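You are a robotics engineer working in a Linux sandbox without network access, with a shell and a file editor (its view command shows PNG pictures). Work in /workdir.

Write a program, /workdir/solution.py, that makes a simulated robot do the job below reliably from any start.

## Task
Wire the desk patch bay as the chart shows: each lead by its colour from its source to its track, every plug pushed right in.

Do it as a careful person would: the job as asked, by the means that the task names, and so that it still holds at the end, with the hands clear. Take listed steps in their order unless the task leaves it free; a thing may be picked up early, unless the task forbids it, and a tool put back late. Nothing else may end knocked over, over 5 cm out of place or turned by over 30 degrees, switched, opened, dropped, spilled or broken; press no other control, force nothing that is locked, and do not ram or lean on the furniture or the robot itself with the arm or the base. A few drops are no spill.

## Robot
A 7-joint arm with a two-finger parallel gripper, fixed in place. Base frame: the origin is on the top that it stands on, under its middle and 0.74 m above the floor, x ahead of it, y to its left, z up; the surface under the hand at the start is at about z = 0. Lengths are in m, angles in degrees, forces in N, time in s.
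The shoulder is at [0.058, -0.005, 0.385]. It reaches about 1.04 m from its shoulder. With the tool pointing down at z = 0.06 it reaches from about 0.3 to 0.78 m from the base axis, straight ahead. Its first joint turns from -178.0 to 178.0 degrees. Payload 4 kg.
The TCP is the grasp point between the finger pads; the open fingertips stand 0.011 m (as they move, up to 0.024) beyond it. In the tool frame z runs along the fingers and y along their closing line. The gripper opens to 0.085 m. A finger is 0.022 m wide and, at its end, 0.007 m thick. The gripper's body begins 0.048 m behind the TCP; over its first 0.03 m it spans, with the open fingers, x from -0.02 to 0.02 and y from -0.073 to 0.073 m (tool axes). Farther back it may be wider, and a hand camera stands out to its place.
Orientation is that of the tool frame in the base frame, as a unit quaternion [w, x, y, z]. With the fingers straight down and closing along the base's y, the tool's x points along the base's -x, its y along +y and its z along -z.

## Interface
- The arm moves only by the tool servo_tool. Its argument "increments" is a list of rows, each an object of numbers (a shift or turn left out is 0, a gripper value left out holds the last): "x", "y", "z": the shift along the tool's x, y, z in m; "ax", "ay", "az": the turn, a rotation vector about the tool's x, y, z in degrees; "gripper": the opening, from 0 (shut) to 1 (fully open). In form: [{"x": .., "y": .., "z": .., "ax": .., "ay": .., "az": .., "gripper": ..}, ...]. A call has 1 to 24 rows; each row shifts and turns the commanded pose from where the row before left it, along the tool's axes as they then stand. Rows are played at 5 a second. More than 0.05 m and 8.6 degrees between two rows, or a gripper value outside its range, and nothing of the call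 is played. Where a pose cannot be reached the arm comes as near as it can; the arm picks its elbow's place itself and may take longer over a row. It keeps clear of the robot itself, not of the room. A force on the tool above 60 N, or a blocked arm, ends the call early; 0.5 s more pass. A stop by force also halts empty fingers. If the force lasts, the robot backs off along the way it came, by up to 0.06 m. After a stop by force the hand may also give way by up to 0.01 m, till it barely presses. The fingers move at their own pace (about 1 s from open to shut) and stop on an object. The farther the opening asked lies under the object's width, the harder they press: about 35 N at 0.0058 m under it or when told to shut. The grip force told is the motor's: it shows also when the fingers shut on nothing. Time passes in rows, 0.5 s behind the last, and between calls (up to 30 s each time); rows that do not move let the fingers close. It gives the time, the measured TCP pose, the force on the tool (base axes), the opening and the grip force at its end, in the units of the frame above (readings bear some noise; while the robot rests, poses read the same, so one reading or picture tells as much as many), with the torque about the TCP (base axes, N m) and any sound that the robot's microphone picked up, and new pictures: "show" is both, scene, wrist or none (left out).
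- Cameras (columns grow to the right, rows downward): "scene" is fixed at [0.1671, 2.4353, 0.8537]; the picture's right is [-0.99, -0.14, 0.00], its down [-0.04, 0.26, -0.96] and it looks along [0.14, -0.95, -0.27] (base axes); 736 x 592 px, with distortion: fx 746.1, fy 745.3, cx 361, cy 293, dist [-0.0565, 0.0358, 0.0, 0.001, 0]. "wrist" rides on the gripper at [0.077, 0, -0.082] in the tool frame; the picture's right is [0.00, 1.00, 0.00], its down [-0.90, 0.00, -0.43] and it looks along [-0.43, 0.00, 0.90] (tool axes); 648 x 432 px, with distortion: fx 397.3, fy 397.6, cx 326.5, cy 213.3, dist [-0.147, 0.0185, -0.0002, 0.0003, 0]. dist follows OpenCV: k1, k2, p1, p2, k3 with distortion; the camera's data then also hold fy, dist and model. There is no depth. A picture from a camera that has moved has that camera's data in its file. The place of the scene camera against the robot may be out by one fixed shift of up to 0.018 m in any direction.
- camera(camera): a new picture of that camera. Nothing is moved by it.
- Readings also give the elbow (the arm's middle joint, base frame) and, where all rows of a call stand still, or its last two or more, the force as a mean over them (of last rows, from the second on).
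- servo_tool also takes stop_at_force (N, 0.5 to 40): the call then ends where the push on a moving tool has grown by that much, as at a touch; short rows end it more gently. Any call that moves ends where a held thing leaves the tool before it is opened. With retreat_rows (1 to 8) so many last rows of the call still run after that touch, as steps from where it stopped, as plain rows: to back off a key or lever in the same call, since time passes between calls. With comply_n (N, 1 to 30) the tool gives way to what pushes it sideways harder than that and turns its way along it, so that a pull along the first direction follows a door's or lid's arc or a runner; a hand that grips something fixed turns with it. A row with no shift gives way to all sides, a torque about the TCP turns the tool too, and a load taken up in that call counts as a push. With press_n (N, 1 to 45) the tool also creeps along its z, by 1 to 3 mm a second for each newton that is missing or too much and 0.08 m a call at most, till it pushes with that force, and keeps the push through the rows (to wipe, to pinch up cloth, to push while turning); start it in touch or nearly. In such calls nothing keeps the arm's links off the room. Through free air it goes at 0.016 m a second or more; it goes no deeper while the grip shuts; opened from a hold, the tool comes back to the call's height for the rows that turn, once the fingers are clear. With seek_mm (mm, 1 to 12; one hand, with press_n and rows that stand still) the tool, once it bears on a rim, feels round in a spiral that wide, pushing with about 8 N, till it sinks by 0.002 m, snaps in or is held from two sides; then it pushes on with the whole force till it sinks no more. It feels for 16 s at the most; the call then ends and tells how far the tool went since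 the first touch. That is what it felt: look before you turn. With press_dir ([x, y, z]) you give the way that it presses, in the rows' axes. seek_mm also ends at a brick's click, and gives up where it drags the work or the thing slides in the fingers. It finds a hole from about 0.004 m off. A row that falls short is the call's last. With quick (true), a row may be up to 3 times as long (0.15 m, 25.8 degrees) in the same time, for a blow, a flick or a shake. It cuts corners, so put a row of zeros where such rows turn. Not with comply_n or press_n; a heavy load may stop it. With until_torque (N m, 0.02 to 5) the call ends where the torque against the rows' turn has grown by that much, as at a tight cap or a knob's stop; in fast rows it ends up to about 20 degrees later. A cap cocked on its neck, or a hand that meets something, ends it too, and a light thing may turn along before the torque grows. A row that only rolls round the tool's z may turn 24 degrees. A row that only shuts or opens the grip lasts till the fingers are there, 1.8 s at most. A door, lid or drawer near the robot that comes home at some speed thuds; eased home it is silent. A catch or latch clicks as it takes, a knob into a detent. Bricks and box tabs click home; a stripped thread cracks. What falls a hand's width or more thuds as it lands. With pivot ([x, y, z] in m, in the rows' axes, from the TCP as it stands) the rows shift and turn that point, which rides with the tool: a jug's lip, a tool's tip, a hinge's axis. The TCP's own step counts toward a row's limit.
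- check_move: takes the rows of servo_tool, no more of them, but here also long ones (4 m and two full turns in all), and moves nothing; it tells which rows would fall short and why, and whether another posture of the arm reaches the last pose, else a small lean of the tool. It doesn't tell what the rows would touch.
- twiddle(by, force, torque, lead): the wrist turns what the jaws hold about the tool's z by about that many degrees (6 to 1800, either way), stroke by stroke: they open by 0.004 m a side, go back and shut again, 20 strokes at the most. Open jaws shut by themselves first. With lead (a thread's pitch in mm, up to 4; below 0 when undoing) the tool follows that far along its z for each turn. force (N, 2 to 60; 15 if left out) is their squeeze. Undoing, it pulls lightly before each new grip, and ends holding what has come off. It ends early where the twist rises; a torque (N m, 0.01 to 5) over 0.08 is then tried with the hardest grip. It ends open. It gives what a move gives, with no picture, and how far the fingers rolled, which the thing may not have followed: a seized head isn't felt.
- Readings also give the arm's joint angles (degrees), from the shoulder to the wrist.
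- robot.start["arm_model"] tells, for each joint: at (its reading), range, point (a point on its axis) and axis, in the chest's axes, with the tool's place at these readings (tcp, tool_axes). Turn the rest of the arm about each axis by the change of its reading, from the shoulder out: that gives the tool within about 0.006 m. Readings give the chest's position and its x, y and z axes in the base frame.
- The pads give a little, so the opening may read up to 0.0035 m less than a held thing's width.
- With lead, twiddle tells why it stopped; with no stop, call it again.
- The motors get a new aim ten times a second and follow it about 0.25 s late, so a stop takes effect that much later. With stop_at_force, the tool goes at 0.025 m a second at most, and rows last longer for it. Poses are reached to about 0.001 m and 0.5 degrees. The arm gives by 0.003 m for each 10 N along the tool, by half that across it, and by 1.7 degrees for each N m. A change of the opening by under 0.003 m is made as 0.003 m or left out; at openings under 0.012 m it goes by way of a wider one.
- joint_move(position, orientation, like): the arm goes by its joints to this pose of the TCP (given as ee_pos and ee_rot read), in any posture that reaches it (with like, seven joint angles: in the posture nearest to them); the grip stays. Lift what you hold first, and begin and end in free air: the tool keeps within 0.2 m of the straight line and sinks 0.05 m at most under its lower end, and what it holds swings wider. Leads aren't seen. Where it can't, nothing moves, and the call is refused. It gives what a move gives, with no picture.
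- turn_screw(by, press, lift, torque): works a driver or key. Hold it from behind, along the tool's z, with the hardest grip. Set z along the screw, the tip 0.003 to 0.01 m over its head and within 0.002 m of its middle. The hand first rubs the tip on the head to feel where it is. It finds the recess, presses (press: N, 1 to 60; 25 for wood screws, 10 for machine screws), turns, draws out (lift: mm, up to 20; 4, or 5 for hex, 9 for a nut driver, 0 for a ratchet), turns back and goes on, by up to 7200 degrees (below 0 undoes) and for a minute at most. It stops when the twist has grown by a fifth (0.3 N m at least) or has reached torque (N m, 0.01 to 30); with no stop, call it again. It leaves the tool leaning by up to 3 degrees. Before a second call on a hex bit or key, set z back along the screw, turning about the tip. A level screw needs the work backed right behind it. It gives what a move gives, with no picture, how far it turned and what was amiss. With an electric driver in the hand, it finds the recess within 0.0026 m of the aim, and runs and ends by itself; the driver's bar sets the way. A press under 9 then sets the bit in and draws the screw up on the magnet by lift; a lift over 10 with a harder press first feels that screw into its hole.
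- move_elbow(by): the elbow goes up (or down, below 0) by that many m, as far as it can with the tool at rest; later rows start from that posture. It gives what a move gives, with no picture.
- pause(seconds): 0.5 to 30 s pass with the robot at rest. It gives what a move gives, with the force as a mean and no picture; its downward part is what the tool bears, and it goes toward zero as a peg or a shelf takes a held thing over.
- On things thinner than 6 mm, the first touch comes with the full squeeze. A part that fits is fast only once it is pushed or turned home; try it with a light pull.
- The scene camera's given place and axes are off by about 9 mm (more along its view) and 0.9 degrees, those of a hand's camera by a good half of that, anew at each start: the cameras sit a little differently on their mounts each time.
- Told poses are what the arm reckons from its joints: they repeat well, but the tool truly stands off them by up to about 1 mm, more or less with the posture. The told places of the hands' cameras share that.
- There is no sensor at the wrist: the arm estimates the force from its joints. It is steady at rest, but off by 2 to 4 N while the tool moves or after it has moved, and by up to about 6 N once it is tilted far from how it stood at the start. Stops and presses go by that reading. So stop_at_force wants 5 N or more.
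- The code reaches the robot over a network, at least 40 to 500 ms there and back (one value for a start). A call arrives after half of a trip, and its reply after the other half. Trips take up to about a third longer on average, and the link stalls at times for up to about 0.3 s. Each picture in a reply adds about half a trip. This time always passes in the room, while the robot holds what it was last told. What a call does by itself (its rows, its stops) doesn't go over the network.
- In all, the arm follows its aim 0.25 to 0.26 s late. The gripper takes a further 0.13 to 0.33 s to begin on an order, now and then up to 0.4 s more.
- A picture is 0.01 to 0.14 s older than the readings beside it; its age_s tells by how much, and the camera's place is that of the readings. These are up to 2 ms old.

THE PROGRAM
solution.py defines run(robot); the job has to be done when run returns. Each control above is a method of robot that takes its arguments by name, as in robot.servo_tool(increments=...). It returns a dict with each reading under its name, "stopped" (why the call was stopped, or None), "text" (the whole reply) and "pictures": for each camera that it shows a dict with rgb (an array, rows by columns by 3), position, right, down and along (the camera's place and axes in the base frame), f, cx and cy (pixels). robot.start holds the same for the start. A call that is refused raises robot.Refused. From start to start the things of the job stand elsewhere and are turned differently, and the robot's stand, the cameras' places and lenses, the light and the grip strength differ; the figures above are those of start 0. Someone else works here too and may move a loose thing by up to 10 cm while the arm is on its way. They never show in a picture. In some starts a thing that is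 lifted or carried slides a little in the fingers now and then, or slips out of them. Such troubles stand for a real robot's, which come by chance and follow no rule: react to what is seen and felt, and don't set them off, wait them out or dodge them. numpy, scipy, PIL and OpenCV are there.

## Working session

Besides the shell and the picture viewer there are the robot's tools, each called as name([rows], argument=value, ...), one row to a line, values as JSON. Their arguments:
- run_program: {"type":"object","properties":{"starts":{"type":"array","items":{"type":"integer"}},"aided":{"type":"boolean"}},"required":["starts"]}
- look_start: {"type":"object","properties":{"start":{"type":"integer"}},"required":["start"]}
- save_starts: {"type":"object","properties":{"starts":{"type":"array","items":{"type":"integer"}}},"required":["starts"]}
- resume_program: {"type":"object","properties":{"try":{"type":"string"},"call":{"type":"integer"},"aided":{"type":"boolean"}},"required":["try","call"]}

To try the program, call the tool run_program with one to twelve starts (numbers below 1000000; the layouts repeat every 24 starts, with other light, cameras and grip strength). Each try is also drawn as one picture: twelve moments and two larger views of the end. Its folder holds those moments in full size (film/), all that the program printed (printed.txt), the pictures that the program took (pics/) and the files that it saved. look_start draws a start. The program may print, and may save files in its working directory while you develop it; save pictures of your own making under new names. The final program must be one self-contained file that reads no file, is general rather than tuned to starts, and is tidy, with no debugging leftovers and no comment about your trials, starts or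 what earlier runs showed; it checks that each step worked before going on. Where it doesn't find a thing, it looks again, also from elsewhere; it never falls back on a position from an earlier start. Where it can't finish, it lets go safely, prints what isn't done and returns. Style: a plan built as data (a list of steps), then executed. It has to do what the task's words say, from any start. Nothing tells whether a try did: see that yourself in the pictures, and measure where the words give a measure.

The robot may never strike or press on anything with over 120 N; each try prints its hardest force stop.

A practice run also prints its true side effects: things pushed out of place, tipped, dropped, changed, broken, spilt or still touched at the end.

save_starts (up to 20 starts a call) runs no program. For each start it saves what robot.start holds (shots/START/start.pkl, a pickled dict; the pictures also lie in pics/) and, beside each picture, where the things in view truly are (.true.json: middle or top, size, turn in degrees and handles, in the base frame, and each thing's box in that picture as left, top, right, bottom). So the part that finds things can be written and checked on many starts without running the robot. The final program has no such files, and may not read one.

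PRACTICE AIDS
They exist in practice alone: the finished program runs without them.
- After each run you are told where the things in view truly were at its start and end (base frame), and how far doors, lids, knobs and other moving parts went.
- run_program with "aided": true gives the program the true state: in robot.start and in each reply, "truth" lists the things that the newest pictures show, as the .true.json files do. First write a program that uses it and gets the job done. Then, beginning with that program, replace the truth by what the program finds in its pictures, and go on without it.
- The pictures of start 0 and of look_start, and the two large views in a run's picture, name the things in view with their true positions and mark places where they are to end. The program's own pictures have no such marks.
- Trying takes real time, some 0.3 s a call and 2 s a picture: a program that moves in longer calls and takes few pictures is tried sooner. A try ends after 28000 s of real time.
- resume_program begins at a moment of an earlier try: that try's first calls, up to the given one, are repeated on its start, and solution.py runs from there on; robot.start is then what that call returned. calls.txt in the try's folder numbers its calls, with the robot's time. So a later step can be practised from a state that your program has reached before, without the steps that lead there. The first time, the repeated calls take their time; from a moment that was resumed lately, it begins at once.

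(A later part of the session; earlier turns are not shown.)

```bash
cd /workdir && cat src/i_job*
```

```text
# ---------------------------------------------------------------- the job

SHOULDER = TIP + BARREL - SHAFT
# The fingertips' lowest edge while the hand holds a plug upright, in the tool's frame.
CORNER = np.array([PAD_HALF, 0.0, PAD_END])


class Job:
    def __init__(self, robot):
        self.arm = Arm(robot)
        self.room = Room(self.arm)
        self.views = []
        self.bay = self.sight = self.planner = self.holding = None
        self.wiring, self.last_seen, self.proud = {}, {}, {}
        self.has_room = set()

    # ---- looking

    def look(self):
        self.views = self.views[-39:] + [self.arm.look()]
        return self.views[-1]

    def look_round(self, target, distance, elevations, count):
        """Pictures of target from several sides."""
        views = []
        for _ in range(count):
            views += filter(None, [self.look_at(target, (distance, distance * 1.2), elevations, views)])
        return views

    def map_table(self, colour):
        """Notes where the table is bare, but for this lead and for what hangs over it."""
        views = [view for view in self.views if view.camera.p[2] > 0.2][-16:]
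        self.planner.map_table(views, [colour, *self.room.cords])

    def survey_the_cables(self):
        room, views = self.room, self.look_round(self.bay.out((0.0, -0.04, 0.03)), 0.38, (45, 60, 80), 4)
        room.cords.clear()
        room.tethers.clear()
        for colour in self.wiring:
            if self.plugged(colour):
                (room.tethers if self.plugged(colour) == 1 else room.cords)[colour] = self.sight.cable(views, colour)
        self.planner.known.clear()

    def look_at(self, target, distances, elevations, unlike=()):
        """A picture of target from another side than those in unlike, or None."""
        mount = self.arm.lens.mount
        sides = [view.camera.p - target for view in unlike]
        poses = [pose for pose in self.room.viewpoints(target, distances, elevations)
                 if all(between((pose @ mount).p - target, side) > 25 for side in sides)]
        if len(sides) > 1:
            poses.sort(key=lambda pose: abs(between((pose @ mount).p - target, np.cross(*sides[-2:])) - 90) < 18)
        for pose in poses[:12:3]:
            if self.room.travel(pose):
                return self.look()
        return None

    def find_the_bay(self):
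        arm, foot = self.arm, flat(self.arm.joints.shoulder)
        arm.open_to(OPEN)
        first = bearing(arm.pose.p - foot) / 2
        for reach, swing in itertools.product((0.33, 0.5, 0.2), (0, 35, -35, 70, -70)):
            way = heading(first + swing)
            if self.room.travel(arm.aimed(foot + way * 0.4 + UP * 0.62, foot + way * reach, way)):
                self.bay = find_bay(self.look())
                if self.bay:
                    return
        raise Halted("the patch bay was not found")

    def read_the_chart(self):
        self.look_at(self.bay.p, (0.5,), (70, 85), self.views[-1:])
        self.bay = facing_front(calibrate(self.arm.lens, self.views, self.bay)[0], self.views)
        tried = []
        for flip in (0, 0, 0, 180, 180, 180):
            bay = Pose(self.bay.p, turn(UP, flip) @ self.bay.R)
            target, mount = bay.out((0.0, 0.3, 0.12)), self.arm.lens.mount
            poses = [pose for pose in self.room.viewpoints(target, (0.45, 0.55), (50, 65))
                     if between(flat(target - (pose @ mount).p), bay.R[:, 1]) < 50 and pose.p[2] > 0.35
                     and abs(pose.R[:, 1] @ bay.R[:, 0]) > 0.75
                     and all(pose.angle_to(other) > 20 for other in tried)]
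            if not any(self.room.travel(pose) for pose in poses[:4]):
                continue
            tried.append(self.arm.pose)
            found = find_chart(self.look(), bay)
            grey = table_grey(self.views, bay)
            self.wiring = found and read_chart(self.views[-1], found[1], grey)
            if self.wiring:
                self.bay = bay
                self.room.solids.update(chart_solids(found[0]))
                self.room.add_bay(bay)
                self.sight = Sight(bay, self.room, grey)
                return
        raise Halted("the chart could not be read")

    def measure_the_bay(self):
        """Takes close pictures with the hand turned and tilted, to fix the sockets and the camera."""
        arm, views = self.arm, []
        poses = self.room.viewpoints(self.bay.p, (0.26,), (50, 65, 85))
        while poses and len(views) < 6:
            apart = [min([pose.angle_to(view.tool) for view in views] + [70]) for pose in poses]
            pose = poses.pop(int(np.argmax(np.array(apart) - 0.15 * np.arange(len(poses)))))
            if self.room.travel(pose):
                views.append(self.look())
        self.bay, count = calibrate(arm.lens, views, self.bay)
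        if count < 24:
            raise Halted("too few sockets were seen")
        self.room.add_bay(self.bay)
        self.sight.bay = self.bay
        self.planner = Planner(self.room, self.sight)

    def look_over_table(self):
        places = ((-0.33, -0.1), (0.0, -0.2), (0.33, -0.05))
        views = [self.look_at(self.planner.spot(x, y), (0.55,), (55, 70, 85)) for x, y in places]
        return list(filter(None, views))

    def survey_the_table(self):
        views = self.look_over_table()
        for colour in self.wiring:
            plugs = self.sight.plugs(views, colour, self.is_loose)
            if plugs:
                self.last_seen[colour] = np.mean([plug.middle for plug in plugs[:2]], 0)

    def ends(self, colour):
        """A lead's two sockets, the one that is nearer to the robot first."""
        return tuple(sorted(zip((TRACK, SOURCE), self.wiring[colour]), key=self.planner.nearness, reverse=True))

    def order(self):
        """The leads from the far end of the bay on, so that the arm need not reach over any."""
        return sorted(self.wiring, key=lambda colour: self.planner.nearness(self.ends(colour)[0]))

    def plugged(self, colour):
        return sum(socket in self.room.pegs for socket in self.ends(colour))

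    def is_loose(self, place):
        """Whether a plug there would be a loose one on the table or the bay."""
        x, y, _ = self.bay.into(place)
        return abs(x) < 0.75 and -0.45 < y < 0.35 and all(
            np.linalg.norm(points[2] - place) > 0.018 for points in self.room.pegs.values())

    def find(self, colour):
        """The loose plugs of a colour that two close pictures agree on; searches if need be."""
        places = [self.last_seen[colour]] if colour in self.last_seen else []
        sweep = [self.bay.out((x, y, -BAY_HEIGHT)) for y in (-0.15, 0.1) for x in (0.0, -0.35, 0.35)]
        while places or sweep:
            if not places:
                view = self.look_at(sweep.pop(0), (0.5,), (55, 70, 85))
                places = [plug.middle for plug in self.sight.plugs([view], colour, self.is_loose)] if view else []
                continue
            place, views = places.pop(0), []
            for _ in range(4):
                views += filter(None, [self.look_at(place, (0.3, 0.36), (45, 60, 75, 88), views)])
                plugs = self.sight.plugs(views, colour, self.is_loose) if views else []
                sure = [plug for plug in plugs if sum(self.sight.shows(view, colour, plug) for view in views) > 1][:2]
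                if plugs:
                    place = self.last_seen[colour] = np.mean([plug.at(-0.03) for plug in sure or plugs[:2]], 0)
                if len(sure) >= (1 if len(views) > 2 else 2 - self.plugged(colour)):
                    return sure, views
                if len(views) > 1 and not plugs:
                    break
        raise Halted(f"no loose {colour} plug was found")

    def trace(self, colour, plugs, views):
        """The cable from each plug on; adds pictures to the views until they show most of it."""
        middle = np.mean([plug.at(-0.08) for plug in plugs], 0)
        for last in (False, False, True):
            strands = [self.sight.strand(views, colour, plug) for plug in plugs]
            if last or np.mean([piece.score > 1.5 for strand in strands for piece in strand]) > 0.8:
                return strands
            views += filter(None, [self.look_at(middle, (0.38, 0.44), (55, 70, 85), views[-2:])])

    # ---- handling

    def take(self, colour, grip, views, then=()):
        """Closes in on a grip by eye and pinches there; None if the arm can't get there."""
        arm = self.arm
        if not self.room.travel(grip.before, [grip.pose, *then]):
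            return None
        self.planner.shunned.append(grip)
        grip = self.checked(colour, grip, views)
        if grip is None:
            raise Halted(f"the {colour} lead is not where it was")
        arm.move([grip.pose + grip.side * 0.016], step=0.015)
        grip = self.checked(colour, grip, self.views[-1:]) or grip
        free = arm.force
        arm.move([grip.pose + grip.side * 0.012, grip.pose], step=0.006)
        arm.move([grip.pose])
        if arm.force[2] - free[2] > 12:
            raise Halted("the fingers came down on something")
        arm.open_to(0.0)
        if not (-0.0037 if grip.reach else -0.0015) < arm.gap - 2 * grip.radius < 0.002:
            raise Halted(f"the fingers shut to {arm.gap * 1000:.1f} mm")
        self.planner.shunned.pop()
        grip.held = grip.plug.moved(arm.pose.inverse())
        self.holding = colour, grip
        return grip

    def checked(self, colour, grip, views):
        """The grip as a new picture from close by corrects it; None if that doesn't show the lead."""
        view = self.look()
        if grip.reach:
            across = grip.plug.middle + np.outer(np.arange(-0.009, 0.0091, 0.001), grip.pose.R[:, 1])
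            if self.sight.read(view, colour, across)[:, 0].max() > 0.4:
                return grip
        else:
            for others in (views, []):
                plug = self.sight.settle([*others, view, view], colour, grip.plug.skewed(-grip.skew))
                if self.sight.shows(view, colour, plug):
                    return grip.fitted(plug)
        return None

    def measure_held(self, doubt):
        """Looks how the plug lies between the pads."""
        colour, grip = self.holding
        view = self.look()
        if self.arm.gap < PLUG_RADIUS:
            raise Halted(f"the {colour} plug has slipped out")
        grip.held = in_hand(view, grip.held, doubt)
        return grip.held

    def let_go(self):
        """Opens the fingers and draws the hand back and up."""
        arm, self.holding = self.arm, None
        arm.open_to(RELEASE)
        arm.shift(-0.03 * arm.pose.R[:, 2], 0.015)
        arm.shift(UP * 0.06 - 0.04 * arm.pose.R[:, 2], 0.025)
        arm.open_to(OPEN)

    def pick_up(self, colour, views, choices):
        """Lifts a lead by the first of the (grip, path) choices that the arm can do; returns that grip."""
        routed = [(grip, self.room.onward(grip, path)) for grip, path in choices]
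        for grip, then in [choice for choice in routed if choice[1]] + [(g, [g.lifted]) for g, _ in routed[:2]]:
            if self.take(colour, grip, views, then):
                self.arm.move([self.holding[1].lifted], step=0.02)
                return grip
        return None

    def fetch(self, colour, aside=False):
        """Takes a lead any way it can, and lays it where a plug can be gripped for its socket."""
        self.look_over_table()
        plugs, views = self.find(colour)
        strands = self.trace(colour, plugs, views)
        self.map_table(colour)
        grips = self.planner.any_grips(plugs, strands, views)
        for grip in grips[:2] + grips[2:20:5]:
            lanes = self.planner.lanes(grip, aside)
            if self.pick_up(colour, views, [(grip, lane) for lane in lanes[:4]]):
                return self.lay_down(colour, grip, lanes)
        raise Halted(f"the {colour} lead can't be reached")

    def lay_down(self, colour, grip, lanes):
        for lane in lanes[:8]:
            if self.room.travel(lane[0], lane[1:], DANGLE):
                self.arm.servo([{}] * 8)
                self.arm.move(lane[1:], step=0.015)
                self.last_seen[colour] = flat(lane[0 if grip.reach else -1].p)
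                return self.let_go()
        raise Halted(f"there is no way to a free place for the {colour} lead")

    def lay_back(self, colour, paths):
        """Lays the held plug of a lead whose other one is plugged in down at its rest."""
        for path in paths[:20]:
            if self.arm.can_follow(path):
                self.arm.move(path, step=0.02, angle=6)
                self.planner.tried_rests.append(path[-1].p)
                self.last_seen[colour] = flat(path[-1].p)
                return self.let_go()
        raise Halted(f"there is no way back to the {colour} plug's rest")

    def put_down(self):
        """Frees the hand after a step that did not work; a held lead is laid down first."""
        arm = self.arm
        if self.holding and self.arm.servo([{}])["finger_gap"] > CABLE_RADIUS / 2:
            colour, grip = self.holding
            try:
                if self.plugged(colour):
                    return self.lay_back(colour, self.planner.returns(arm.pose, grip, self.ends(colour)))
                self.map_table(colour)
                return self.lay_down(colour, grip, self.planner.lanes(grip))
            except Halted:
                arm.shift(UP * min(0.07 - arm.pose.p[2], 0.0), 0.02, stop_at_force=8)
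        self.let_go()

    def recover(self):
        """Gets ready for another try after a step that did not work."""
        for action in (self.put_down, self.survey_the_cables)[:1 + bool(self.room.pegs)]:
            with contextlib.suppress(Halted, self.arm.robot.Refused):
                action()

    def make_room(self, colour):
        """Moves other leads off the place where this one's second plug is to wait."""
        ends, planner = self.ends(colour), self.planner
        view = self.look_at(planner.spot(-0.05, -0.2), (0.5,), (65, 85))
        others = [other for other in self.wiring if view and other != colour and not self.plugged(other)]
        choices, curl = [], CURL[ends[0][0]]
        for cost, degrees, _ in planner.first_choices(ends, curl, planner.usual_entries(ends[0], 40)):
            patch = planner.patch(ends[0], curl, degrees)
            litter = [other for other in others if self.sight.read(view, other, patch)[..., 0].mean() > 0.006]
            choices.append((cost + 2 * len(litter), litter))
        for other in min(choices)[1]:
            self.fetch(other, aside=True)
        self.has_room.add(colour)

    def first_end(self, colour):
        """Puts one of a lead's plugs into the nearer socket, and lays the other one down in front."""
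        ends, planner = self.ends(colour), self.planner
        for attempt in range(4):
            plugs, views = self.find(colour)
            strands = self.trace(colour, plugs, views)
            self.map_table(colour)
            curls, plans = planner.curls(ends), []
            for plug, strand in zip(plugs, strands):
                curl = planner.curl(strand)
                if curl in curls or attempt > 2:
                    curl = curl if curl in curls else curls[0]
                    plans += [(grip.cost + plan[0] + ((grip.angle - 38) / 12) ** 2, curl, grip, plan[3])
                              for grip in planner.plug_grips(plug, views)[:6] if grip.cost < 5 + 3 * attempt
                              for plan in planner.to_first(ends, curl, grip.angle)]
            plans.sort(key=lambda plan: plan[0])
            taken = self.pick_up(colour, views, [plan[2:] for plan in plans[:4]])
            if not taken:
                self.fetch(colour)
                continue
            curl = next(plan[1] for plan in plans if plan[2] is taken)
            for _, rest, facing, path in planner.to_first(ends, curl, None, self.measure_held(2.0), 16):
                if self.room.travel(path[0], [*path[1:], path[-1] + UP * -0.04], DANGLE):
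                    self.arm.servo([{}] * 12)
                    self.measure_held(1.0)
                    self.last_seen[colour] = rest.middle
                    self.arm.move(path[1:], step=0.015, angle=6)
                    return self.insert(ends[0], facing)
            raise Halted(f"there is no way to the {colour} lead's first socket")
        raise Halted(f"the {colour} plugs can't be gripped")

    def second_end(self, colour):
        """Takes a lead's other plug over to its socket, by way of a better place if it lies awkwardly."""
        ends = self.ends(colour)
        for slack in (8, 14, 50):
            (plug, *_), views = self.find(colour)
            plans = self.planner.to_second(plug, views, ends)
            limit = min(self.planner.rest_costs(ends).values()) + slack
            if self.carry_over(colour, [plan for plan in plans if plan[0] < limit], views):
                return
            if not self.straighten(colour, plug, views):
                if self.carry_over(colour, plans, views):
                    return
                break
        raise Halted(f"the second {colour} plug can't be gripped")

    def carry_over(self, colour, plans, views):
        """Puts a lead's second plug in by the first of the plans that the arm can do."""
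        arm, ends = self.arm, self.ends(colour)
        for _, planned, facing, path in plans:
            if self.take(colour, planned, views, [*path, path[-1] + UP * -0.04]):
                arm.move(path[:1], step=0.015)
                held = self.measure_held(2.0)
                final = self.planner.refaced(ends[1], held, facing)
                others = (path for _, path in self.planner.crossings(planned, ends, facing))
                for path in itertools.chain([path], others) if final is not None else ():
                    change = upright(planned.held, facing, UP).inverse() @ upright(held, final, UP)
                    path = path[1:-4] + [pose @ change for pose in path[-4:]]
                    if arm.joints.track(arm.angles, [arm.pose, *path, path[-1] + UP * -0.04]):
                        arm.move(path, step=0.02, angle=6)
                        self.insert(ends[1], final)
                        return True
                self.planner.tried_entries.append((ends[1], facing))
                raise Halted(f"there is no way to the {colour} lead's second socket")
        return False

    def straighten(self, colour, plug, views):
        """Takes a lead's second plug, or the cable near it, any way it can and lays it at a rest."""
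        grips = self.planner.any_grips([plug], self.trace(colour, [plug], views), views, tethered=True)
        for grip in grips[:4] + grips[4:100:6]:
            paths = self.planner.returns(grip.pose, grip, self.ends(colour))
            paths = [path for path in paths[:4] + paths[4:16:3]
                     if self.arm.joints.manage([grip.before, grip.pose, *path])]
            if paths and self.take(colour, grip, views, paths[0]):
                self.lay_back(colour, paths)
                return True
        return False

    def press(self, force, **options):
        """Pushes straight down with a force."""
        down = (-UP @ self.arm.pose.R).tolist()
        self.arm.servo([{}] * 10, press_n=min(force, 45.0), press_dir=down, **options)

    def push(self, forces, free):
        """Pushes down harder and harder, giving way sideways in between; the height that it got to."""
        for force in forces:
            self.arm.shift(flat(self.arm.force - free) / 3000)
            self.press(force + free[2])
        height = self.arm.pose.p[2]
        self.ease_off(free)
        return height

    def ease_off(self, free):
        for _ in range(5):
            load = self.arm.force - free
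            if load[2] < 4:
                return
            self.arm.shift(load / 2500)

    def aim(self, socket, facing):
        """Brings the held plug's tip over a socket, by pictures of both; returns the socket's mouth.

        Where the pictures keep differing a little, it goes by the mean of the last two.
        """
        arm, grip = self.arm, self.holding[1]
        for slack, last in ((3, False), (3, False), (4, False), (8, True)):
            before, held = grip.held, self.measure_held(0.7)
            mouth, view = self.bay.out(SOCKETS[socket]), self.views[-1]
            pixel = ring_centre(view, self.bay, SOCKETS[socket], 0.003)
            if pixel is not None:
                ray = unit(view.rays(pixel))
                mouth = view.camera.p + ray * ((mouth - view.camera.p) @ ray)
            hover = upright(held, facing, mouth + UP * HOVER)
            settled = max(1000 * np.linalg.norm(hover.p - arm.pose.p), hover.angle_to(arm.pose)) < slack
            if last:
                grip.held = Plug((before.middle + held.middle) / 2, before.way + held.way)
            arm.move([upright(grip.held, facing, mouth + UP * HOVER)], step=0.006, angle=4)
            if settled:
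                return mouth
        raise Halted("the plug can't be made out between the fingers")

    def clear_socket(self, socket, facing):
        """Aims at a socket, and pushes cables off it by a circle with the plug's tip; returns its mouth."""
        mouth = self.aim(socket, facing)
        for radius in (0.0105, 0.018) if self.room.pegs else ():
            low = upright(self.holding[1].held, facing, mouth + UP * 0.0015)
            circle = [low + way * radius for way in heading(bearing(facing) + np.arange(0.0, 400.0, 30.0))]
            self.arm.move([low, *circle, low + UP * (HOVER - 0.0015)], step=0.006)
            mouth = self.aim(socket, facing)
            if not self.sight.littered(self.views[-1], [*self.room.cords, *self.room.tethers], mouth):
                break
        return mouth

    def enter(self, facing, mouth):
        """Pushes the held plug into a socket, feeling for it if need be; the height that it got to, or None."""
        arm = self.arm
        entry = upright(self.holding[1].held, facing, mouth + UP * 0.003)
        arm.move([entry], step=0.006)
        arm.move([entry])
        free = arm.force
        arm.shift(UP * -0.012, 0.003, stop_at_force=6)
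        if arm.pose.p[2] > entry.p[2] - 0.009:
            self.press(10, seek_mm=5)
        if arm.pose.p[2] < entry.p[2] - 0.009:
            height = self.push((14, 23), free)
            if np.linalg.norm(flat(arm.pose.p - entry.p)) < 0.011:
                return height
        self.ease_off(free)
        arm.move([arm.pose + UP * (entry.p[2] - arm.pose.p[2]), entry + UP * (HOVER - 0.003)], step=0.006)
        return None

    def insert(self, socket, facing):
        colour, grip = self.holding
        self.planner.tried_entries.append((socket, facing))
        for attempt in range(3):
            mouth = self.aim(socket, facing) if attempt else self.clear_socket(socket, facing)
            height = self.enter(facing, mouth)
            if height is not None:
                break
        else:
            raise Halted(f"the {colour} plug did not find its socket")
        self.holding = None
        self.room.pegs[socket] = mouth + PEG
        self.proud[socket] = upright(grip.held, facing, mouth - UP * SHAFT)
        self.planner.tried_rests.clear()
        self.push_home(colour, socket, height - self.proud[socket].p[2] - 0.001)

    def push_home(self, colour, socket, least=0.0):
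        """Pushes a standing plug down by its shoulder, until it is seen or felt to be home.

        least is how far it stands out at the least, by the height at which the last push ended.
        """
        arm, mouth, R = self.arm, self.room.pegs[socket][0], self.proud[socket].R
        foot = Pose(mouth - R @ CORNER, R)
        arm.open_to(RELEASE)
        for count, force in enumerate((29, 33, 42, 44, None)):
            proud = self.sight.stands_proud(self.look(), colour, mouth)
            if proud is None:
                proud = self.feel(socket, foot) or 0.002 * (count < 3)
            if count and proud < 0.001 and (least < 0.001 or count > 2):
                del self.proud[socket]
                self.let_go()
                return self.survey_the_cables()
            if force is None:
                raise Halted(f"the {colour} plug did not go home")
            if count and abs(proud - 2 * CABLE_RADIUS) < 0.0018:
                self.comb(foot)
            self.pinch_over(foot, max(proud, least + 0.002 * (least > 0.001)) + 0.001)
            least = self.push((0.6 * force, force), arm.force) - foot.p[2] - SHOULDER - 0.006
            arm.open_to(RELEASE)

    def pinch_over(self, foot, proud):
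        """Shuts the fingers just over the shoulder of a plug that stands so far out of its socket."""
        above = foot + UP * (SHOULDER + proud + 0.002)
        self.arm.move([self.arm.pose + UP * 0.005, above], step=0.01)
        self.arm.move([above])
        return self.arm.open_to(0.0)["finger_gap"]

    def feel(self, socket, foot):
        """How far a plug stands out of its socket, roughly, by where the fingers find its boot."""
        for proud in (0.0, 0.005, 0.011, 0.017, 0.022):
            gap = self.pinch_over(foot, proud)
            self.arm.open_to(RELEASE)
            if gap < 0.004 and not proud:
                del self.room.pegs[socket], self.proud[socket]
                raise Halted("the socket is empty")
            if gap < 0.0105:
                break
        return proud

    def comb(self, foot):
        """Scrapes the fingertips away from a plug's foot, to draw out a cable from under its collar."""
        arm, ahead = self.arm, unit(flat(foot.R[:, 2]))
        for way, gap in ((ahead, RELEASE), (-ahead, RELEASE), (ahead / 5, 0.04)):
            arm.open_to(0.017)
            arm.move([foot + (UP * 0.01 - way * 0.004)], step=0.01)
            arm.shift(UP * -0.0095, 0.003, stop_at_force=6)
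            arm.shift(way * 0.024, 0.004, stop_at_force=18)
            arm.open_to(gap)
            arm.shift(UP * 0.012)
        arm.open_to(RELEASE)

    def mend(self, colour):
        """Goes back to the plugs of a lead that stand proud, and pushes them home."""
        for socket in self.unseated(colour):
            pose = self.proud[socket] + UP * 0.005
            way_in = [pose + (UP * 0.06 - 0.07 * pose.R[:, 2]), pose + -0.03 * pose.R[:, 2], pose]
            if not any(self.room.travel(way_in[0] + UP * rise, way_in) for rise in (0.0, 0.06, 0.12)):
                raise Halted(f"there is no way to the {colour} plug")
            self.arm.open_to(RELEASE)
            self.arm.move(way_in, step=0.01)
            self.push_home(colour, socket)

    def unseated(self, colour):
        return [socket for socket in self.ends(colour) if socket in self.proud]


# ---------------------------------------------------------------- the plan

# A step is tried while it is ready and not yet done, so many times at the most.
Step = namedtuple("Step", "title action done ready tries", defaults=(lambda: True, 2))
ROUNDS = 3
# The robot's time in seconds after which nothing is tried any more.
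PATIENCE = 6000.0


def preparation(job):
    return [Step("find the patch bay", job.find_the_bay, lambda: job.bay),
            Step("read the chart", job.read_the_chart, lambda: job.wiring, lambda: job.bay),
            Step("measure the sockets", job.measure_the_bay, lambda: job.planner, lambda: job.wiring),
            Step("look over the leads", job.survey_the_table, lambda: job.last_seen, lambda: job.planner)]


def lead_steps(job, colour):
    def has(count):
        return lambda: job.plugged(colour) >= count

    mend = Step(f"push the {colour} plugs home", partial(job.mend, colour), lambda: not job.unseated(colour))
    return [Step(f"make room for the {colour} lead", partial(job.make_room, colour), lambda: colour in job.has_room
                 or job.plugged(colour)),
            Step(f"put in the first {colour} plug", partial(job.first_end, colour), has(1), tries=5),
            mend,
            Step(f"put in the second {colour} plug", partial(job.second_end, colour), has(2), has(1), 6),
            mend]


def execute(job, plan):
    """Goes through the steps of a plan; returns those that are left undone, with the reason if there is one."""
    reasons = {}
    for step in plan * ROUNDS:
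        for _ in range(step.tries):
            if step.done() or not step.ready() or job.arm.time > PATIENCE:
                break
            try:
                step.action()
            except (Halted, job.arm.robot.Refused) as error:
                reasons[step.title] = f": {error}"
                print(f"Setback: {step.title}: {error}")
                job.recover()
    return {step.title: reasons.get(step.title, "") for step in plan if not step.done()}


def run(robot):
    job = Job(robot)
    undone = execute(job, preparation(job))
    if job.planner:
        undone = execute(job, [step for colour in job.order() for step in lead_steps(job, colour)])
    for title, reason in undone.items():
        print(f"Not done: {title}{reason}")
```

```bash
cd /workdir && cat src/e_sight*
```

```text
# ---------------------------------------------------------------- plugs and cables in pictures

# Distances along a plug, from the middle of its barrel toward its tip.
TIP, BARREL, BOOT = 0.0485, 0.0145, -0.0245
PLUG_RADIUS, SHAFT_RADIUS, CABLE_RADIUS = 0.0065, 0.0032, 0.0025
SHAFT = 0.03
# How far from a plug's middle the pieces of its cable are.
ALONG_CABLE = np.arange(1, 24) * 0.01 - BOOT
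# Points round the barrel of a plug that is home, from its socket's mouth.
STANDING = np.array([heading(degrees) * PLUG_RADIUS + UP * z
                     for degrees in range(0, 360, 45) for z in (0.0, TIP + BARREL - SHAFT)])


class Plug:
    """The middle of a plug's barrel, and the way that its tip points."""

    def __init__(self, middle, way, score=1.0):
        self.middle, self.way, self.score = np.asarray(middle, float), unit(way), score

    def at(self, along):
        return self.middle + np.multiply.outer(along, self.way)

    def moved(self, pose):
        return Plug(pose.out(self.middle), pose.R @ self.way, self.score)

    def skewed(self, degrees):
        """The plug as fingers that shut on it askew will turn it."""
        way = turn(UP, degrees) @ self.way
        return Plug(self.at(-0.004) + 0.004 * way, way, self.score)


def table_grey(views, bay):
    """The table's colour round the bay: the measure for white and for brightness."""
    grid = level_grid(bay, np.arange(-0.4, 0.4, 0.01), np.arange(-0.2, 0.15, 0.01), -BAY_HEIGHT)
    rgb = np.concatenate([sample(view.rgb, view.pixels(grid))[view.lens.holds(view.pixels(grid))]
                          for view in views])
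    value = rgb.max(1)
    return np.median(rgb[value > 0.6 * np.percentile(value, 75)], 0).astype(np.float32)


class Sight:
    """Finds plugs and cables by their colour in any number of views."""

    # Spots of a plug's outline, as (along, across).
    INSIDE = list(itertools.product((-0.012, -0.006, 0.0, 0.006, 0.0125), (-0.005, 0.0, 0.005)))
    BESIDE = list(itertools.product((-0.01, 0.0, 0.01), (-0.0083, 0.0083)))
    AHEAD = [(0.0175, -0.003), (0.0175, 0.003), (0.027, -0.005), (0.027, 0.005)]
    ON_BOOT = [(-0.018, -0.0015), (-0.018, 0.0015), (-0.021, 0.0)]
    ON_CABLE = list(itertools.product((-0.029, -0.036), (-0.0025, 0.0, 0.0025)))
    SPOTS = np.array(INSIDE + BESIDE + AHEAD + ON_BOOT + ON_CABLE)
    PARTS = np.cumsum([len(INSIDE), len(BESIDE), len(AHEAD), len(ON_BOOT)])

    def __init__(self, bay, room, grey):
        self.bay, self.solids, self.pegs, self.grey = bay, room.solids, room.pegs, grey
        self.random = np.random.default_rng(0)
        rise = np.linspace(-1, 1, 160)
        self.ways = heading(np.arange(160) * 137.5) * np.sqrt(1 - rise ** 2)[:, None] + np.outer(rise, UP)

    def shadow(self, view, things):
        """A mask of the pixels that these convex sets of points cover."""
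        mask = np.zeros(view.grey.shape, np.uint8)
        for points in things:
            pixels = view.pixels(points)
            pixels = pixels[pixels[:, 0] > -1e3]
            if len(pixels) > 2:
                cv2.fillConvexPoly(mask, cv2.convexHull(np.int32(pixels)), 1)
        return cv2.dilate(mask, np.ones((5, 5), np.uint8))

    def layers(self, view, colour):
        """By pixel, as bytes: how well it has the colour, how dark it is, whether it tells anything."""
        if colour not in view.layers:
            rgb = cv2.GaussianBlur(view.rgb, (0, 0), 0.6) / self.grey
            hue, strength, value = cv2.split(cv2.cvtColor(rgb, cv2.COLOR_RGB2HSV))
            plain = np.float32((strength < 0.2) & (value > 0.5) & (value < 1.45))
            lighter = (value * (cv2.blur(plain, (71, 71)) + 0.02)
                       / (cv2.blur(plain * value, (71, 71)) + 0.02))
            hidden = [self.solids["chart"].edges(0.03)]
            if colour in HUES:
                hues, strengths = ((14, 8), (0.25, 0.65)) if HUES[colour] < 90 else ((40, 25), (0.18, 0.5))
                tint = (ramp(np.abs(wrap(hue - HUES[colour])), *hues) * ramp(strength, *strengths)
                        * ramp(value, 0.04, 0.1))
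            elif colour == "white":
                tint = ramp(lighter, 1.1, 1.45) * ramp(strength, 0.35, 0.25)
                hidden += [Box((-0.15, y, 0), (0.15, y + 0.016, 0), self.bay).edges(0.03)
                           for y in (-0.062, 0.046)]
                hidden += list(self.bay.out(SOCKETS.reshape(-1, 1, 3) + RING * heading(np.arange(0.0, 360.0, 45.0))))
            else:
                tint = (ramp(lighter, 1.35, 1.25) * ramp(strength, 0.25, 0.18)
                        * ramp(value, 0.25, 0.4))
            hidden += [view.tool.out(box.edges(0.012)) for box in hand_boxes(view.gap)[:8]]
            hidden += [peg[0] + STANDING for peg in self.pegs.values()]
            valid = 255 - 255 * self.shadow(view, hidden)
            layers = np.dstack([tint, ramp(lighter, 0.75, 0.45), np.ones_like(tint)])
            view.layers[colour] = np.uint8(layers * valid[..., None])
        return view.layers[colour]

    def read(self, view, colour, points):
        """The layers at points; what the bay hides tells nothing."""
        values = sample(self.layers(view, colour), view.pixels(points)) / np.float32(255)
        return values * ~self.solids["bay"].hides(view.camera.p, points)[..., None]

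    def scores(self, views, colour, middles, ways):
        """How well plugs at these places and ways match the views, from 0 to about 1."""
        total, weight = 0.0, 0.15
        for view in views:
            across = np.cross(ways, unit(middles - view.camera.p))
            side_on = ramp(np.linalg.norm(across, axis=1), 0.3, 0.75)
            points = (middles[:, None] + self.SPOTS[:, :1] * ways[:, None]
                      + self.SPOTS[:, 1:] * unit(across)[:, None])
            values = sample(self.layers(view, colour), view.pixels(points)) / np.float32(255)
            inside, beside, ahead, boot, cable = np.split(values, self.PARTS, 1)
            seen = inside[..., 2].mean(1) * ~self.solids["bay"].hides(view.camera.p, middles)
            barrel = inside[..., 0].sum(1) / np.maximum(inside[..., 2].sum(1), 1.0)
            ends = (boot[..., 1].mean(1) + cable[..., 0].reshape(-1, 2, 3).max(2).mean(1)
                    + 1 - ahead[..., 0].mean(1) - boot[..., 0].mean(1)) / 3
            sides = np.sort(beside[..., 0].reshape(-1, 3, 2).mean(1), 1)
            match = (barrel * (1 - sides @ (0.55, 0.25))
                     * (side_on * (0.2 + 0.8 * ends) + (1 - side_on) * 0.6))
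            total, weight = total + seen * match, weight + seen
        return total / weight

    def ground(self, points):
        return BAY_HEIGHT * (self.solids["bay"].distance(flat(points) + UP * 0.01) < 0)

    def refine(self, views, colour, plug, lying=False):
        """The best match near a plug, free in space or touching the table."""
        middle, way = plug.middle, plug.way
        for spread in 0.003 * 0.7 ** np.arange(7):
            middles = middle + self.random.normal(0, spread, (250, 3))
            ways = unit(way + self.random.normal(0, spread * 60, (250, 3)))
            if lying:
                slope = np.maximum(-ways[:, 2], 0.0)
                ways[:, 2] = -slope
                middles[:, 2] = np.maximum(PLUG_RADIUS + slope * (TIP - SHAFT), SHAFT_RADIUS + slope * (TIP - 0.003))
            scores = self.scores(views, colour, middles, unit(ways)) + 0.08 * lying * ways[:, 2]
            best = np.argsort(-scores)[:20]
            middle, way = middles[best].mean(0), unit(ways[best].mean(0))
        return Plug(middle, way, scores[best].mean())

    def settle(self, views, colour, plug):
        """A refined plug, taken to touch the table unless the views say otherwise."""
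        free = self.refine(views, colour, plug)
        if free.at(TIP)[2] > 0.03:
            return free
        lying = self.refine(views, colour, free, lying=True)
        level = self.refine(views, colour, Plug(plug.middle, flat(plug.way) + 1e-3), lying=True)
        lying = max(lying, level, key=lambda plug: plug.score)
        return lying if lying.score > 0.8 * free.score + 0.14 * (free.score > 0.7) else free

    def shows(self, view, colour, plug):
        return self.scores([view], colour, plug.middle[None], plug.way[None])[0] > 0.33

    def seeds(self, views, colour):
        """Places in space where the colour is as thick as a barrel, or as two that touch."""
        heights = np.arange(PLUG_RADIUS, 0.2, 0.004)
        ball = np.concatenate([np.eye(3), -np.eye(3)]) * 0.004
        seeds = []
        for view in views:
            depth = cv2.distanceTransform(np.uint8(self.layers(view, colour)[..., 0] > 127), cv2.DIST_L2, 5)
            depth = cv2.GaussianBlur(depth, (0, 0), 1.5)
            peaks = np.argwhere((depth > 1.2) & (depth == ndimage.maximum_filter(depth, 9)))
            for row, column in peaks:
                places = view.on_level([column, row], heights[:, None])
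                radius = depth[row, column] * view.camera.into(places)[:, 2] / view.lens.focal[0]
                singles = [places[(radius > 0.0033) & (radius < 0.009)]]
                pairs = places[(radius > 0.009) & (radius < 0.015) & (heights < 0.012)]
                for places in singles + [pairs + way * PLUG_RADIUS for way in heading(np.arange(0.0, 360.0, 60.0))]:
                    if len(places):
                        values = sum(self.read(other, colour, places[:, None] + ball).mean(1) for other in views)
                        fill = values[:, 0] / (values[:, 2] + 0.15) - places[:, 2] / 2
                        seeds.append((fill.max(), places[fill.argmax()]))
        kept = []
        for fill, place in sorted(seeds, key=lambda seed: -seed[0]):
            if fill > 0.35 and all(np.linalg.norm(place - other) > 0.007 for other in kept):
                kept.append(place)
        return kept[:40]

    def plugs(self, views, colour, wanted=lambda place: True):
        """The plugs of a colour, the best match first."""
        guesses = []
        for seed in filter(wanted, self.seeds(views, colour)):
            ways = np.repeat(self.ways, 5, 0)
            middles = seed + ways * np.tile(np.linspace(-0.008, 0.008, 5), len(self.ways))[:, None]
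            scores = self.scores(views, colour, middles, ways)
            for along in (TIP, BOOT):
                ends = middles + ways * along
                scores -= 20 * np.maximum(self.ground(ends) - 0.004 - ends[:, 2], 0)
            guesses.append(Plug(middles[scores.argmax()], ways[scores.argmax()], scores.max()))
        found = []
        for guess in sorted(guesses, key=lambda plug: -plug.score)[:8]:
            if all(np.linalg.norm(guess.middle - plug.middle) > 0.012 for plug in found):
                found.append(self.settle(views, colour, guess))
        found = sorted((plug for plug in found if wanted(plug.middle)), key=lambda plug: -plug.score)
        return [plug for plug in found[:3] if plug.score > max(0.42, 0.66 * found[0].score)]

    def bare(self, views, points, but=()):
        """Whether the bare table, or one of the leads `but`, shows at points in the latest view."""
        bare = np.zeros(points.shape[:-1], bool)
        for view in views:
            values = self.read(view, "table", points)
            free = values[..., 0] > 0.5
            for colour in but:
                free |= ndimage.maximum_filter(self.read(view, colour, points)[..., 0], 5) > 0.4
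            bare = np.where(values[..., 2] > 0.99, free, bare)
        return bare

    def cable(self, views, colour):
        """Points of a lead above and round the bay, where most of the views agree."""
        found = [np.zeros((0, 3))]
        for view in views:
            rows, columns = np.nonzero(self.layers(view, colour)[::2, ::2, 0] > 180)
            if len(rows):
                rays = unit(view.rays(2.0 * np.column_stack([columns, rows])))
                points = (view.camera.p + rays * np.arange(0.1, 0.6, 0.003)[:, None, None]).reshape(-1, 3)
                inside = Box((-0.33, -0.25, -BAY_HEIGHT), (0.33, 0.22, 0.22), self.bay).distance(points) < 0
                found.append(points[inside & (self.solids["bay"].distance(points) > 0)])
        points = np.concatenate(found)
        if len(points):
            values = np.array([self.read(view, colour, points) for view in views])
            agree = np.sum(values[..., 0] > 0.4, 0)
            points = points[(agree >= 3) & (agree >= np.sum(values[..., 2] > 0.5, 0) - 1)]
        _, first, counts = np.unique(np.floor(points / 0.008), axis=0, return_index=True, return_counts=True)
        return points[first[counts > 2]]

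    def strand(self, views, colour, plug):
        """Pieces of the cable that leaves a plug, as plugs that point toward it; see ALONG_CABLE.

        The score is the number of views that show the piece, less those that speak against it.
        """
        def agreement(points):
            return sum(self.read(view, colour, points) @ (2.0, 0.0, -1.0) for view in views)

        paths, totals = plug.at(BOOT + np.array([[0.01, 0.0]])), np.zeros(1)
        for _ in ALONG_CABLE:
            parents = np.arange(4000) % len(paths)
            ends, ways = paths[parents, -1], unit(paths[parents, -1] - paths[parents, -2])
            bends = self.random.normal(0, 0.28, ends.shape) * self.random.random((len(ends), 1)) ** 0.5
            points = ends + unit(ways + bends) * 0.01
            points[:, 2] = np.maximum(points[:, 2], self.ground(points) + CABLE_RADIUS)
            totals = (totals[parents] + (agreement(points) + agreement((points + ends) / 2)) / (2 * len(views))
                      - 0.5 * np.sum((unit(points - ends) - ways) ** 2, 1) - points[:, 2])
            best = np.argsort(-totals)[:150]
            paths, totals = np.concatenate([paths[parents[best]], points[best, None]], 1), totals[best]
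        points = ndimage.gaussian_filter1d(paths[0], 0.7, axis=0, mode="nearest")
        return [Plug(*piece) for piece in zip(points[2:], -np.gradient(points, axis=0)[2:], agreement(points[2:]))]

    def littered(self, view, colours, mouth):
        """Whether a cable of one of these colours shows where a plug's collar will come to stand."""
        disc = mouth + UP * CABLE_RADIUS + np.multiply.outer((0.004, 0.008), heading(np.arange(0.0, 360.0, 20.0)))
        return any(self.read(view, colour, disc)[..., 0].max() > 0.5 for colour in colours)

    def tinted(self, view, colour, plug):
        """The share of a barrel between the fingers that has the colour, if only dimly."""
        across = unit(np.cross(plug.way, plug.middle - view.camera.p))
        points = plug.at(np.linspace(-0.0105, 0.0105, 8))[:, None] + np.outer((-0.004, 0.0, 0.004), across)
        rgb = sample(cv2.GaussianBlur(view.rgb, (0, 0), 1), view.pixels(points)) / self.grey
        hue, strength, value = cv2.split(cv2.cvtColor(rgb, cv2.COLOR_RGB2HSV))
        if colour in HUES:
            return np.mean((np.abs(wrap(hue - HUES[colour])) < 25) & (strength > 0.3))
        return np.mean((strength < 0.3) & (value > 0.15))

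    def stands_proud(self, view, colour, mouth):
        """How far the plug between the fingers stands out of its socket; None if the view leaves a doubt."""
        middles = level_grid(Pose(mouth + UP * (TIP - SHAFT), axes(np.cross(UP, view.tool.R[:, 1]), UP)),
                             np.arange(-0.003, SHAFT, 0.0002), np.arange(-0.002, 0.0021, 0.0005)).reshape(-1, 3)
        match = edge_match(view, middles, np.tile(-UP, (len(middles), 1)))[0]
        plug = Plug(middles[match.argmax()], -UP, match.max())
        if plug.score > 2.0 and plug.score + self.tinted(view, colour, plug) > 2.75:
            return plug.at(TIP - SHAFT)[2] - mouth[2]
        return None


def edge_match(view, middles, ways):
    """By plug: how sharply the picture changes at the edges of its barrel, and of its shaft.

    The plugs stand upright in the picture. An edge that runs on beside the tip is not the tip's.
    """
    if "slopes" not in view.layers:
        image = cv2.GaussianBlur(np.log(view.rgb + 12), (0, 0), 0.8)
        slopes = [np.linalg.norm(np.gradient(image, axis=k), axis=2) for k in (0, 1)]
        view.layers["slopes"] = [np.float32(slope / (slope + 0.14)) for slope in slopes]
    level, steep = view.layers["slopes"]
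    across = unit(np.cross(ways, middles - view.camera.p))
    frames = np.stack([ways, across, np.cross(ways, across)], 1)

    def sharp(slope, along, radius, degrees=(-90.0, 90.0)):
        spots = [(a, radius * np.sin(d), radius * np.cos(d))
                 for a, d in itertools.product(np.atleast_1d(along), np.radians(degrees))]
        return sample(slope, view.pixels(middles[:, None] + np.array(spots) @ frames)).mean(1)

    arc = np.linspace(-1, 1, 7)
    barrel = (sharp(level, BOOT, 0.0028, 35 * arc)
              + 3 * sharp(level, (-BARREL, BARREL, TIP - SHAFT), PLUG_RADIUS, 60 * arc)
              + sharp(steep, np.linspace(0.009, 0.018, 7), PLUG_RADIUS))
    tip = (sharp(level, TIP - 0.001, 0.0027, 35 * arc) - 0.7 * sharp(level, TIP - 0.0005, 0.0048)
           + (sharp(steep, TIP - 0.0012, 0.0027) + sharp(steep, TIP - 0.0025, 0.0031)) / 2)
    return barrel, sharp(steep, np.linspace(0.022, 0.044, 7), SHAFT_RADIUS) + tip / 2


def in_hand(view, held, doubt):
    """The plug between the pads, in the tool's frame; doubt tells how far it may be from held."""
    frame = np.array([held.way, np.cross(held.way, [0.0, 1.0, 0.0]), [0.0, 1.0, 0.0]])
    usual = np.array([0.003, 0.002, 0.001, 0.07, 0.03]) * doubt

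    def plugs(v):
        return held.middle + v[:, :3] @ frame, unit(held.way + v[:, 3:] @ frame[1:])

    def scores(v):
        middles, ways = plugs(v)
        match = sum(edge_match(view, view.tool.out(middles), ways @ view.tool.R.T))
        return match - np.log1p((v / usual) ** 2).sum(1) / 20

    best = np.array(list(itertools.product(np.arange(-0.02, 0.02, 0.0004), np.arange(-0.008, 0.0081, 0.002),
                                           [0.0], np.arange(-0.4, 0.41, 0.04), [0.0])))
    random = np.random.default_rng(0)
    for spread in 0.75 ** np.arange(10):
        best = best[np.argsort(-scores(best))[:40]]
        steps = random.normal(0, spread, (600, 5)) * [0.0003, 0.001, 0.0003, 0.02, 0.01]
        best = np.concatenate([best, np.repeat(best, 15, 0) + steps])
    best = best[[scores(best).argmax()]]
    return Plug(*(part[0] for part in plugs(best)), scores(best)[0])
```

```bash
cd /workdir && cat src/a_geom* && cat t82.py t80.py
```

```text
"""Wires the desk patch bay as its chart shows, with the hand camera alone."""
import contextlib
import itertools
from collections import namedtuple
from functools import partial

import cv2
import numpy as np
from scipy import ndimage
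from scipy.optimize import least_squares, linear_sum_assignment
from scipy.spatial import cKDTree
from scipy.spatial.transform import Rotation

UP = np.array([0.0, 0.0, 1.0])


# ---------------------------------------------------------------- geometry

def unit(v):
    v = np.asarray(v, float)
    return v / np.maximum(np.linalg.norm(v, axis=-1, keepdims=True), 1e-12)


def flat(v):
    return np.asarray(v, float) * [1.0, 1.0, 0.0]


def heading(degrees):
    a = np.radians(degrees)
    return np.stack([np.cos(a), np.sin(a), np.zeros_like(a)], -1)


def bearing(v):
    return np.degrees(np.arctan2(v[..., 1], v[..., 0]))


def wrap(degrees):
    return (degrees + 180.0) % 360.0 - 180.0


def ramp(x, low, high):
    return np.clip((x - low) / (high - low), 0.0, 1.0)


def between(a, b):
    return np.degrees(np.arccos(np.clip(np.sum(unit(a) * unit(b), -1), -1.0, 1.0)))


def turn(axis, degrees):
    return Rotation.from_rotvec(unit(axis) * np.radians(degrees)).as_matrix()


def axes(z, x_hint):
    """Rotation matrices with the given z and with x as near to x_hint as it can be."""
    z = unit(z)
    x = unit(x_hint - z * np.sum(z * x_hint, -1, keepdims=True))
    z = np.broadcast_to(z, x.shape)
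    return np.stack([x, np.cross(z, x), z], -1)


class Pose:
    """A place p and axes R (as columns) in the base frame."""

    def __init__(self, p, R):
        self.p, self.R = np.asarray(p, float), np.asarray(R, float)

    def __matmul__(self, other):
        return Pose(self.p + self.R @ other.p, self.R @ other.R)

    def __add__(self, shift):
        return Pose(self.p + shift, self.R)

    def inverse(self):
        return Pose(-self.R.T @ self.p, self.R.T)

    def out(self, points):
        return np.asarray(points, float) @ self.R.T + self.p

    def into(self, points):
        return (np.asarray(points, float) - self.p) @ self.R

    def angle_to(self, other):
        return np.degrees(np.arccos(np.clip((np.sum(self.R * other.R) - 1) / 2, -1.0, 1.0)))

    def toward(self, other, step, angle):
        """Evenly spaced poses from here (left out) to other, at most step and angle apart."""
        count = int(max(1, np.ceil(np.linalg.norm(other.p - self.p) / step),
                        np.ceil(self.angle_to(other) / angle)))
        parts = np.arange(1, count + 1)[:, None] / count
        spins = Rotation.from_rotvec(parts * Rotation.from_matrix(self.R.T @ other.R).as_rotvec())
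        return [Pose(self.p + t * (other.p - self.p), self.R @ r)
                for t, r in zip(parts, spins.as_matrix())]


def along_path(poses, step, angle):
    """The poses of a path, its first included, filled in to the given spacing."""
    return [poses[0]] + [p for a, b in zip(poses, poses[1:]) for p in a.toward(b, step, angle)]


def stacked(poses):
    return np.array([q.p for q in poses]), np.array([q.R for q in poses])


class Box:
    def __init__(self, low, high, pose=None):
        low, high = np.array(low, float), np.array(high, float)
        self.middle, self.half = (low + high) / 2, np.abs(high - low) / 2
        self.pose = pose or Pose(np.zeros(3), np.eye(3))

    def distance(self, points):
        over = np.abs(self.pose.into(points) - self.middle) - self.half
        return np.linalg.norm(np.maximum(over, 0), axis=-1) + np.minimum(over.max(-1), 0)

    def edges(self, spacing):
        """Points along the twelve edges."""
        ticks = [np.linspace(-1, 1, int(np.ceil(2 * h / spacing)) + 1) for h in self.half]
        grid = np.array(list(itertools.product(*ticks)))
        grid = grid[(np.abs(grid) == 1).sum(1) >= 2]
        return self.pose.out(self.middle + grid * self.half)

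    def hides(self, eye, points):
        """Whether the box lies on the way from eye to each of the points."""
        start = self.pose.into(eye) - self.middle
        way = self.pose.into(points) - self.middle - start
        way = np.where(np.abs(way) < 1e-9, 1e-9, way)
        a, b = (-self.half - start) / way, (self.half - start) / way
        near, far = np.minimum(a, b).max(-1), np.maximum(a, b).min(-1)
        return (near < far) & (far > 0) & (near < 1)


# ---------------------------------------------------------------- pictures

class Lens:
    """The hand camera: its optics, and how it truly sits against its told place."""

    def __init__(self, picture, tool):
        self.focal = np.array([picture["f"], picture.get("fy", picture["f"])], float)
        self.centre = np.array([picture["cx"], picture["cy"]], float)
        self.dist = np.array(picture.get("dist", np.zeros(5)), float)
        self.size = np.array(picture["rgb"].shape[1::-1])
        self.told_mount = tool.inverse() @ self.told(picture)
        self.error = Pose(np.zeros(3), np.eye(3))

    @staticmethod
    def told(picture):
        R = np.column_stack([picture["right"], picture["down"], picture["along"]])
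        return Pose(picture["position"], Rotation.from_matrix(R).as_matrix())

    @property
    def mount(self):
        return self.told_mount @ self.error

    def pixels(self, points):
        """Pixels of points in the camera's frame; those behind or far aside land off the picture."""
        depth = np.maximum(points[..., 2], 1e-4)
        x, y = points[..., 0] / depth, points[..., 1] / depth
        r2 = x * x + y * y
        k1, k2, p1, p2, k3 = self.dist
        gain = 1 + r2 * (k1 + r2 * (k2 + r2 * k3))
        bent = np.stack([x * gain + 2 * p1 * x * y + p2 * (r2 + 2 * x * x),
                         y * gain + p1 * (r2 + 2 * y * y) + 2 * p2 * x * y], -1)
        return np.where(r2[..., None] < 3.0, bent * self.focal + self.centre, -1e3)

    def rays(self, pixels):
        """Directions in the camera's frame, scaled to a depth of one."""
        pixels = np.asarray(pixels, float)
        matrix = np.diag([*self.focal, 1.0])
        matrix[:2, 2] = self.centre
        xy = cv2.undistortPointsIter(pixels.reshape(-1, 1, 2), matrix, self.dist, None, None,
                                     (cv2.TERM_CRITERIA_COUNT, 20, 0)).reshape(pixels.shape)
        return np.concatenate([xy, np.ones_like(xy[..., :1])], -1)

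    def holds(self, pixels, border=0):
        return np.all((pixels >= border) & (pixels <= self.size - 1 - border), -1)


def sample(image, pixels):
    """The image's values at any array of pixels, interpolated."""
    pixels = np.asarray(pixels, np.float32)
    rows = pixels.reshape(-1, pixels.shape[-2] if pixels.ndim > 2 else 1, 2)
    parts = [cv2.remap(image, rows[i:i + 30000], None, cv2.INTER_LINEAR)
             for i in range(0, len(rows), 30000)]
    return np.concatenate(parts).reshape(pixels.shape[:-1] + image.shape[2:])


class View:
    """One picture of the hand camera."""

    def __init__(self, lens, picture, tool, gap):
        self.lens, self.tool, self.gap = lens, tool, gap
        self.told = lens.told(picture)
        self.image = np.array(picture["rgb"], np.uint8)
        self.grey = self.rgb.mean(2)
        self.layers = {}

    @property
    def rgb(self):
        return self.image.astype(np.float32)

    @property
    def camera(self):
        return self.told @ self.lens.error

    def pixels(self, points):
        return self.lens.pixels(self.camera.into(points))

    def rays(self, pixels):
        return self.lens.rays(pixels) @ self.camera.R.T

    def on_level(self, pixels, z):
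        eye, rays = self.camera.p, self.rays(pixels)
        return eye + rays * (z - eye[2]) / np.minimum(rays[..., 2:], -1e-3)


def level_grid(frame, xs, ys, z=0.0):
    """A grid of points in a frame's x-y plane, with rows along y."""
    x, y = np.meshgrid(xs, ys)
    return frame.out(np.stack([x, y, np.full_like(x, z)], -1))

from dev import *
import core
S=pickle.load(open('seqs.pkl','rb'))
def pdir(t):
    s=np.sin(np.radians(t['tilt']));return heading(np.float64(t['yaw']-90))*s-UP*np.cos(np.radians(t['tilt']))
def mkview(it):
    v=View.__new__(View);L=Lens.__new__(Lens);L.focal,c,L.dist=it['lens'];L.centre=c-[220,110];L.size=np.array(it['crop'].shape[1::-1]);L.error=Pose(np.zeros(3),np.eye(3))
    v.lens=L;v.told=Pose(*it['cam']);v.tool=Pose(*it['tool']);v.gap=.013;v.image=it['crop'];v.grey=v.rgb.mean(2);v.layers={};return v
def truth(it):
    tool=Pose(*it['tool']);c=tool.out(it['mid']+it['way']*.012)
    T=[t for t in it['truth'] if np.linalg.norm(c-t['centre'])<.012]
    if not T: return None
    w=pdir(T[0]);return Plug(np.array(T[0]['centre'])-w*.012,w).moved(tool.inverse())
ang=lambda w:np.degrees(np.arctan2(w[0],w[2]))
def tiperr(p,t):
    n=np.cross(t.way,[0,1.,0]);return 1000*(p.at(TIP)-t.at(TIP))@n
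if __name__=='__main__':
    n=0;E=[];F=[]
    for i,s in enumerate(S):
        hov=[it for it in s['items'] if it['hover']]
        if not hov: continue
        row=[];flag=False
        for it in s['items']:
            t=truth(it);p=Plug(it['mid'],it['way'])
            row.append('%s%.0f/%s'%('h'*it['hover']+'*'*it['after'],ang(p.way),'?' if t is None else '%.0f(%.0f)'%(ang(t.way),tiperr(p,t))))
            if t is not None and not it['after']:
                (E if it['hover'] else F).append((ang(p.way)-ang(t.way),tiperr(p,t)));flag|=it['hover'] and abs(tiperr(p,t))>3.5
        A=[ang(it['way']) for it in s['items'] if not it['after']]
        if flag or np.ptp(A)>6: print(i,s['run'],s['items'][0]['colour'],'a%d'%s['angle'],*row,'seek',s['seek'],s['end'])
        n+=1
    for X in (F,E): X=np.abs(X);print(len(X),np.percentile(X,[50,90,99],axis=0).T)
    print(n)
from dev import *
arm,view,ns,room,sight,pl=fromfiles('050',60);ims=[]
for seq,sock in (((393,399,401,405,407,415,428),(1,0)),((741,746,750,754,756,764,766,768,781,792),(0,1))):
    held=held_at(40)
    for i,n in enumerate(seq):
        v=view(n,.013);held=in_hand(v,held,2.0 if i==0 else .7);w=held.moved(v.tool)
        im=np.uint8(255*(v.rgb[...,::-1]/255)**.55).copy();im=cv2.resize(im,None,fx=2,fy=2,interpolation=cv2.INTER_CUBIC);drawplug(im,v,w,2)
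        cv2.circle(im,tuple(np.int32(v.pixels(pl.mouth(sock))*2)),4,(0,0,255),-1)
        im=im[280:,470:830].copy();cv2.putText(im,str(n),(3,14),0,.5,(0,255,255),1);ims.append(im)
        print(n,held.middle,held.way,round(held.score,2),'tip-mouth',(w.at(TIP)-pl.mouth(sock))*1000,'tilt',round(between(w.way,-UP)),ring_centre(v,pl.bay,SOCKETS[sock],.003))
cv2.imwrite('v/a.png',mont(ims,6))
```

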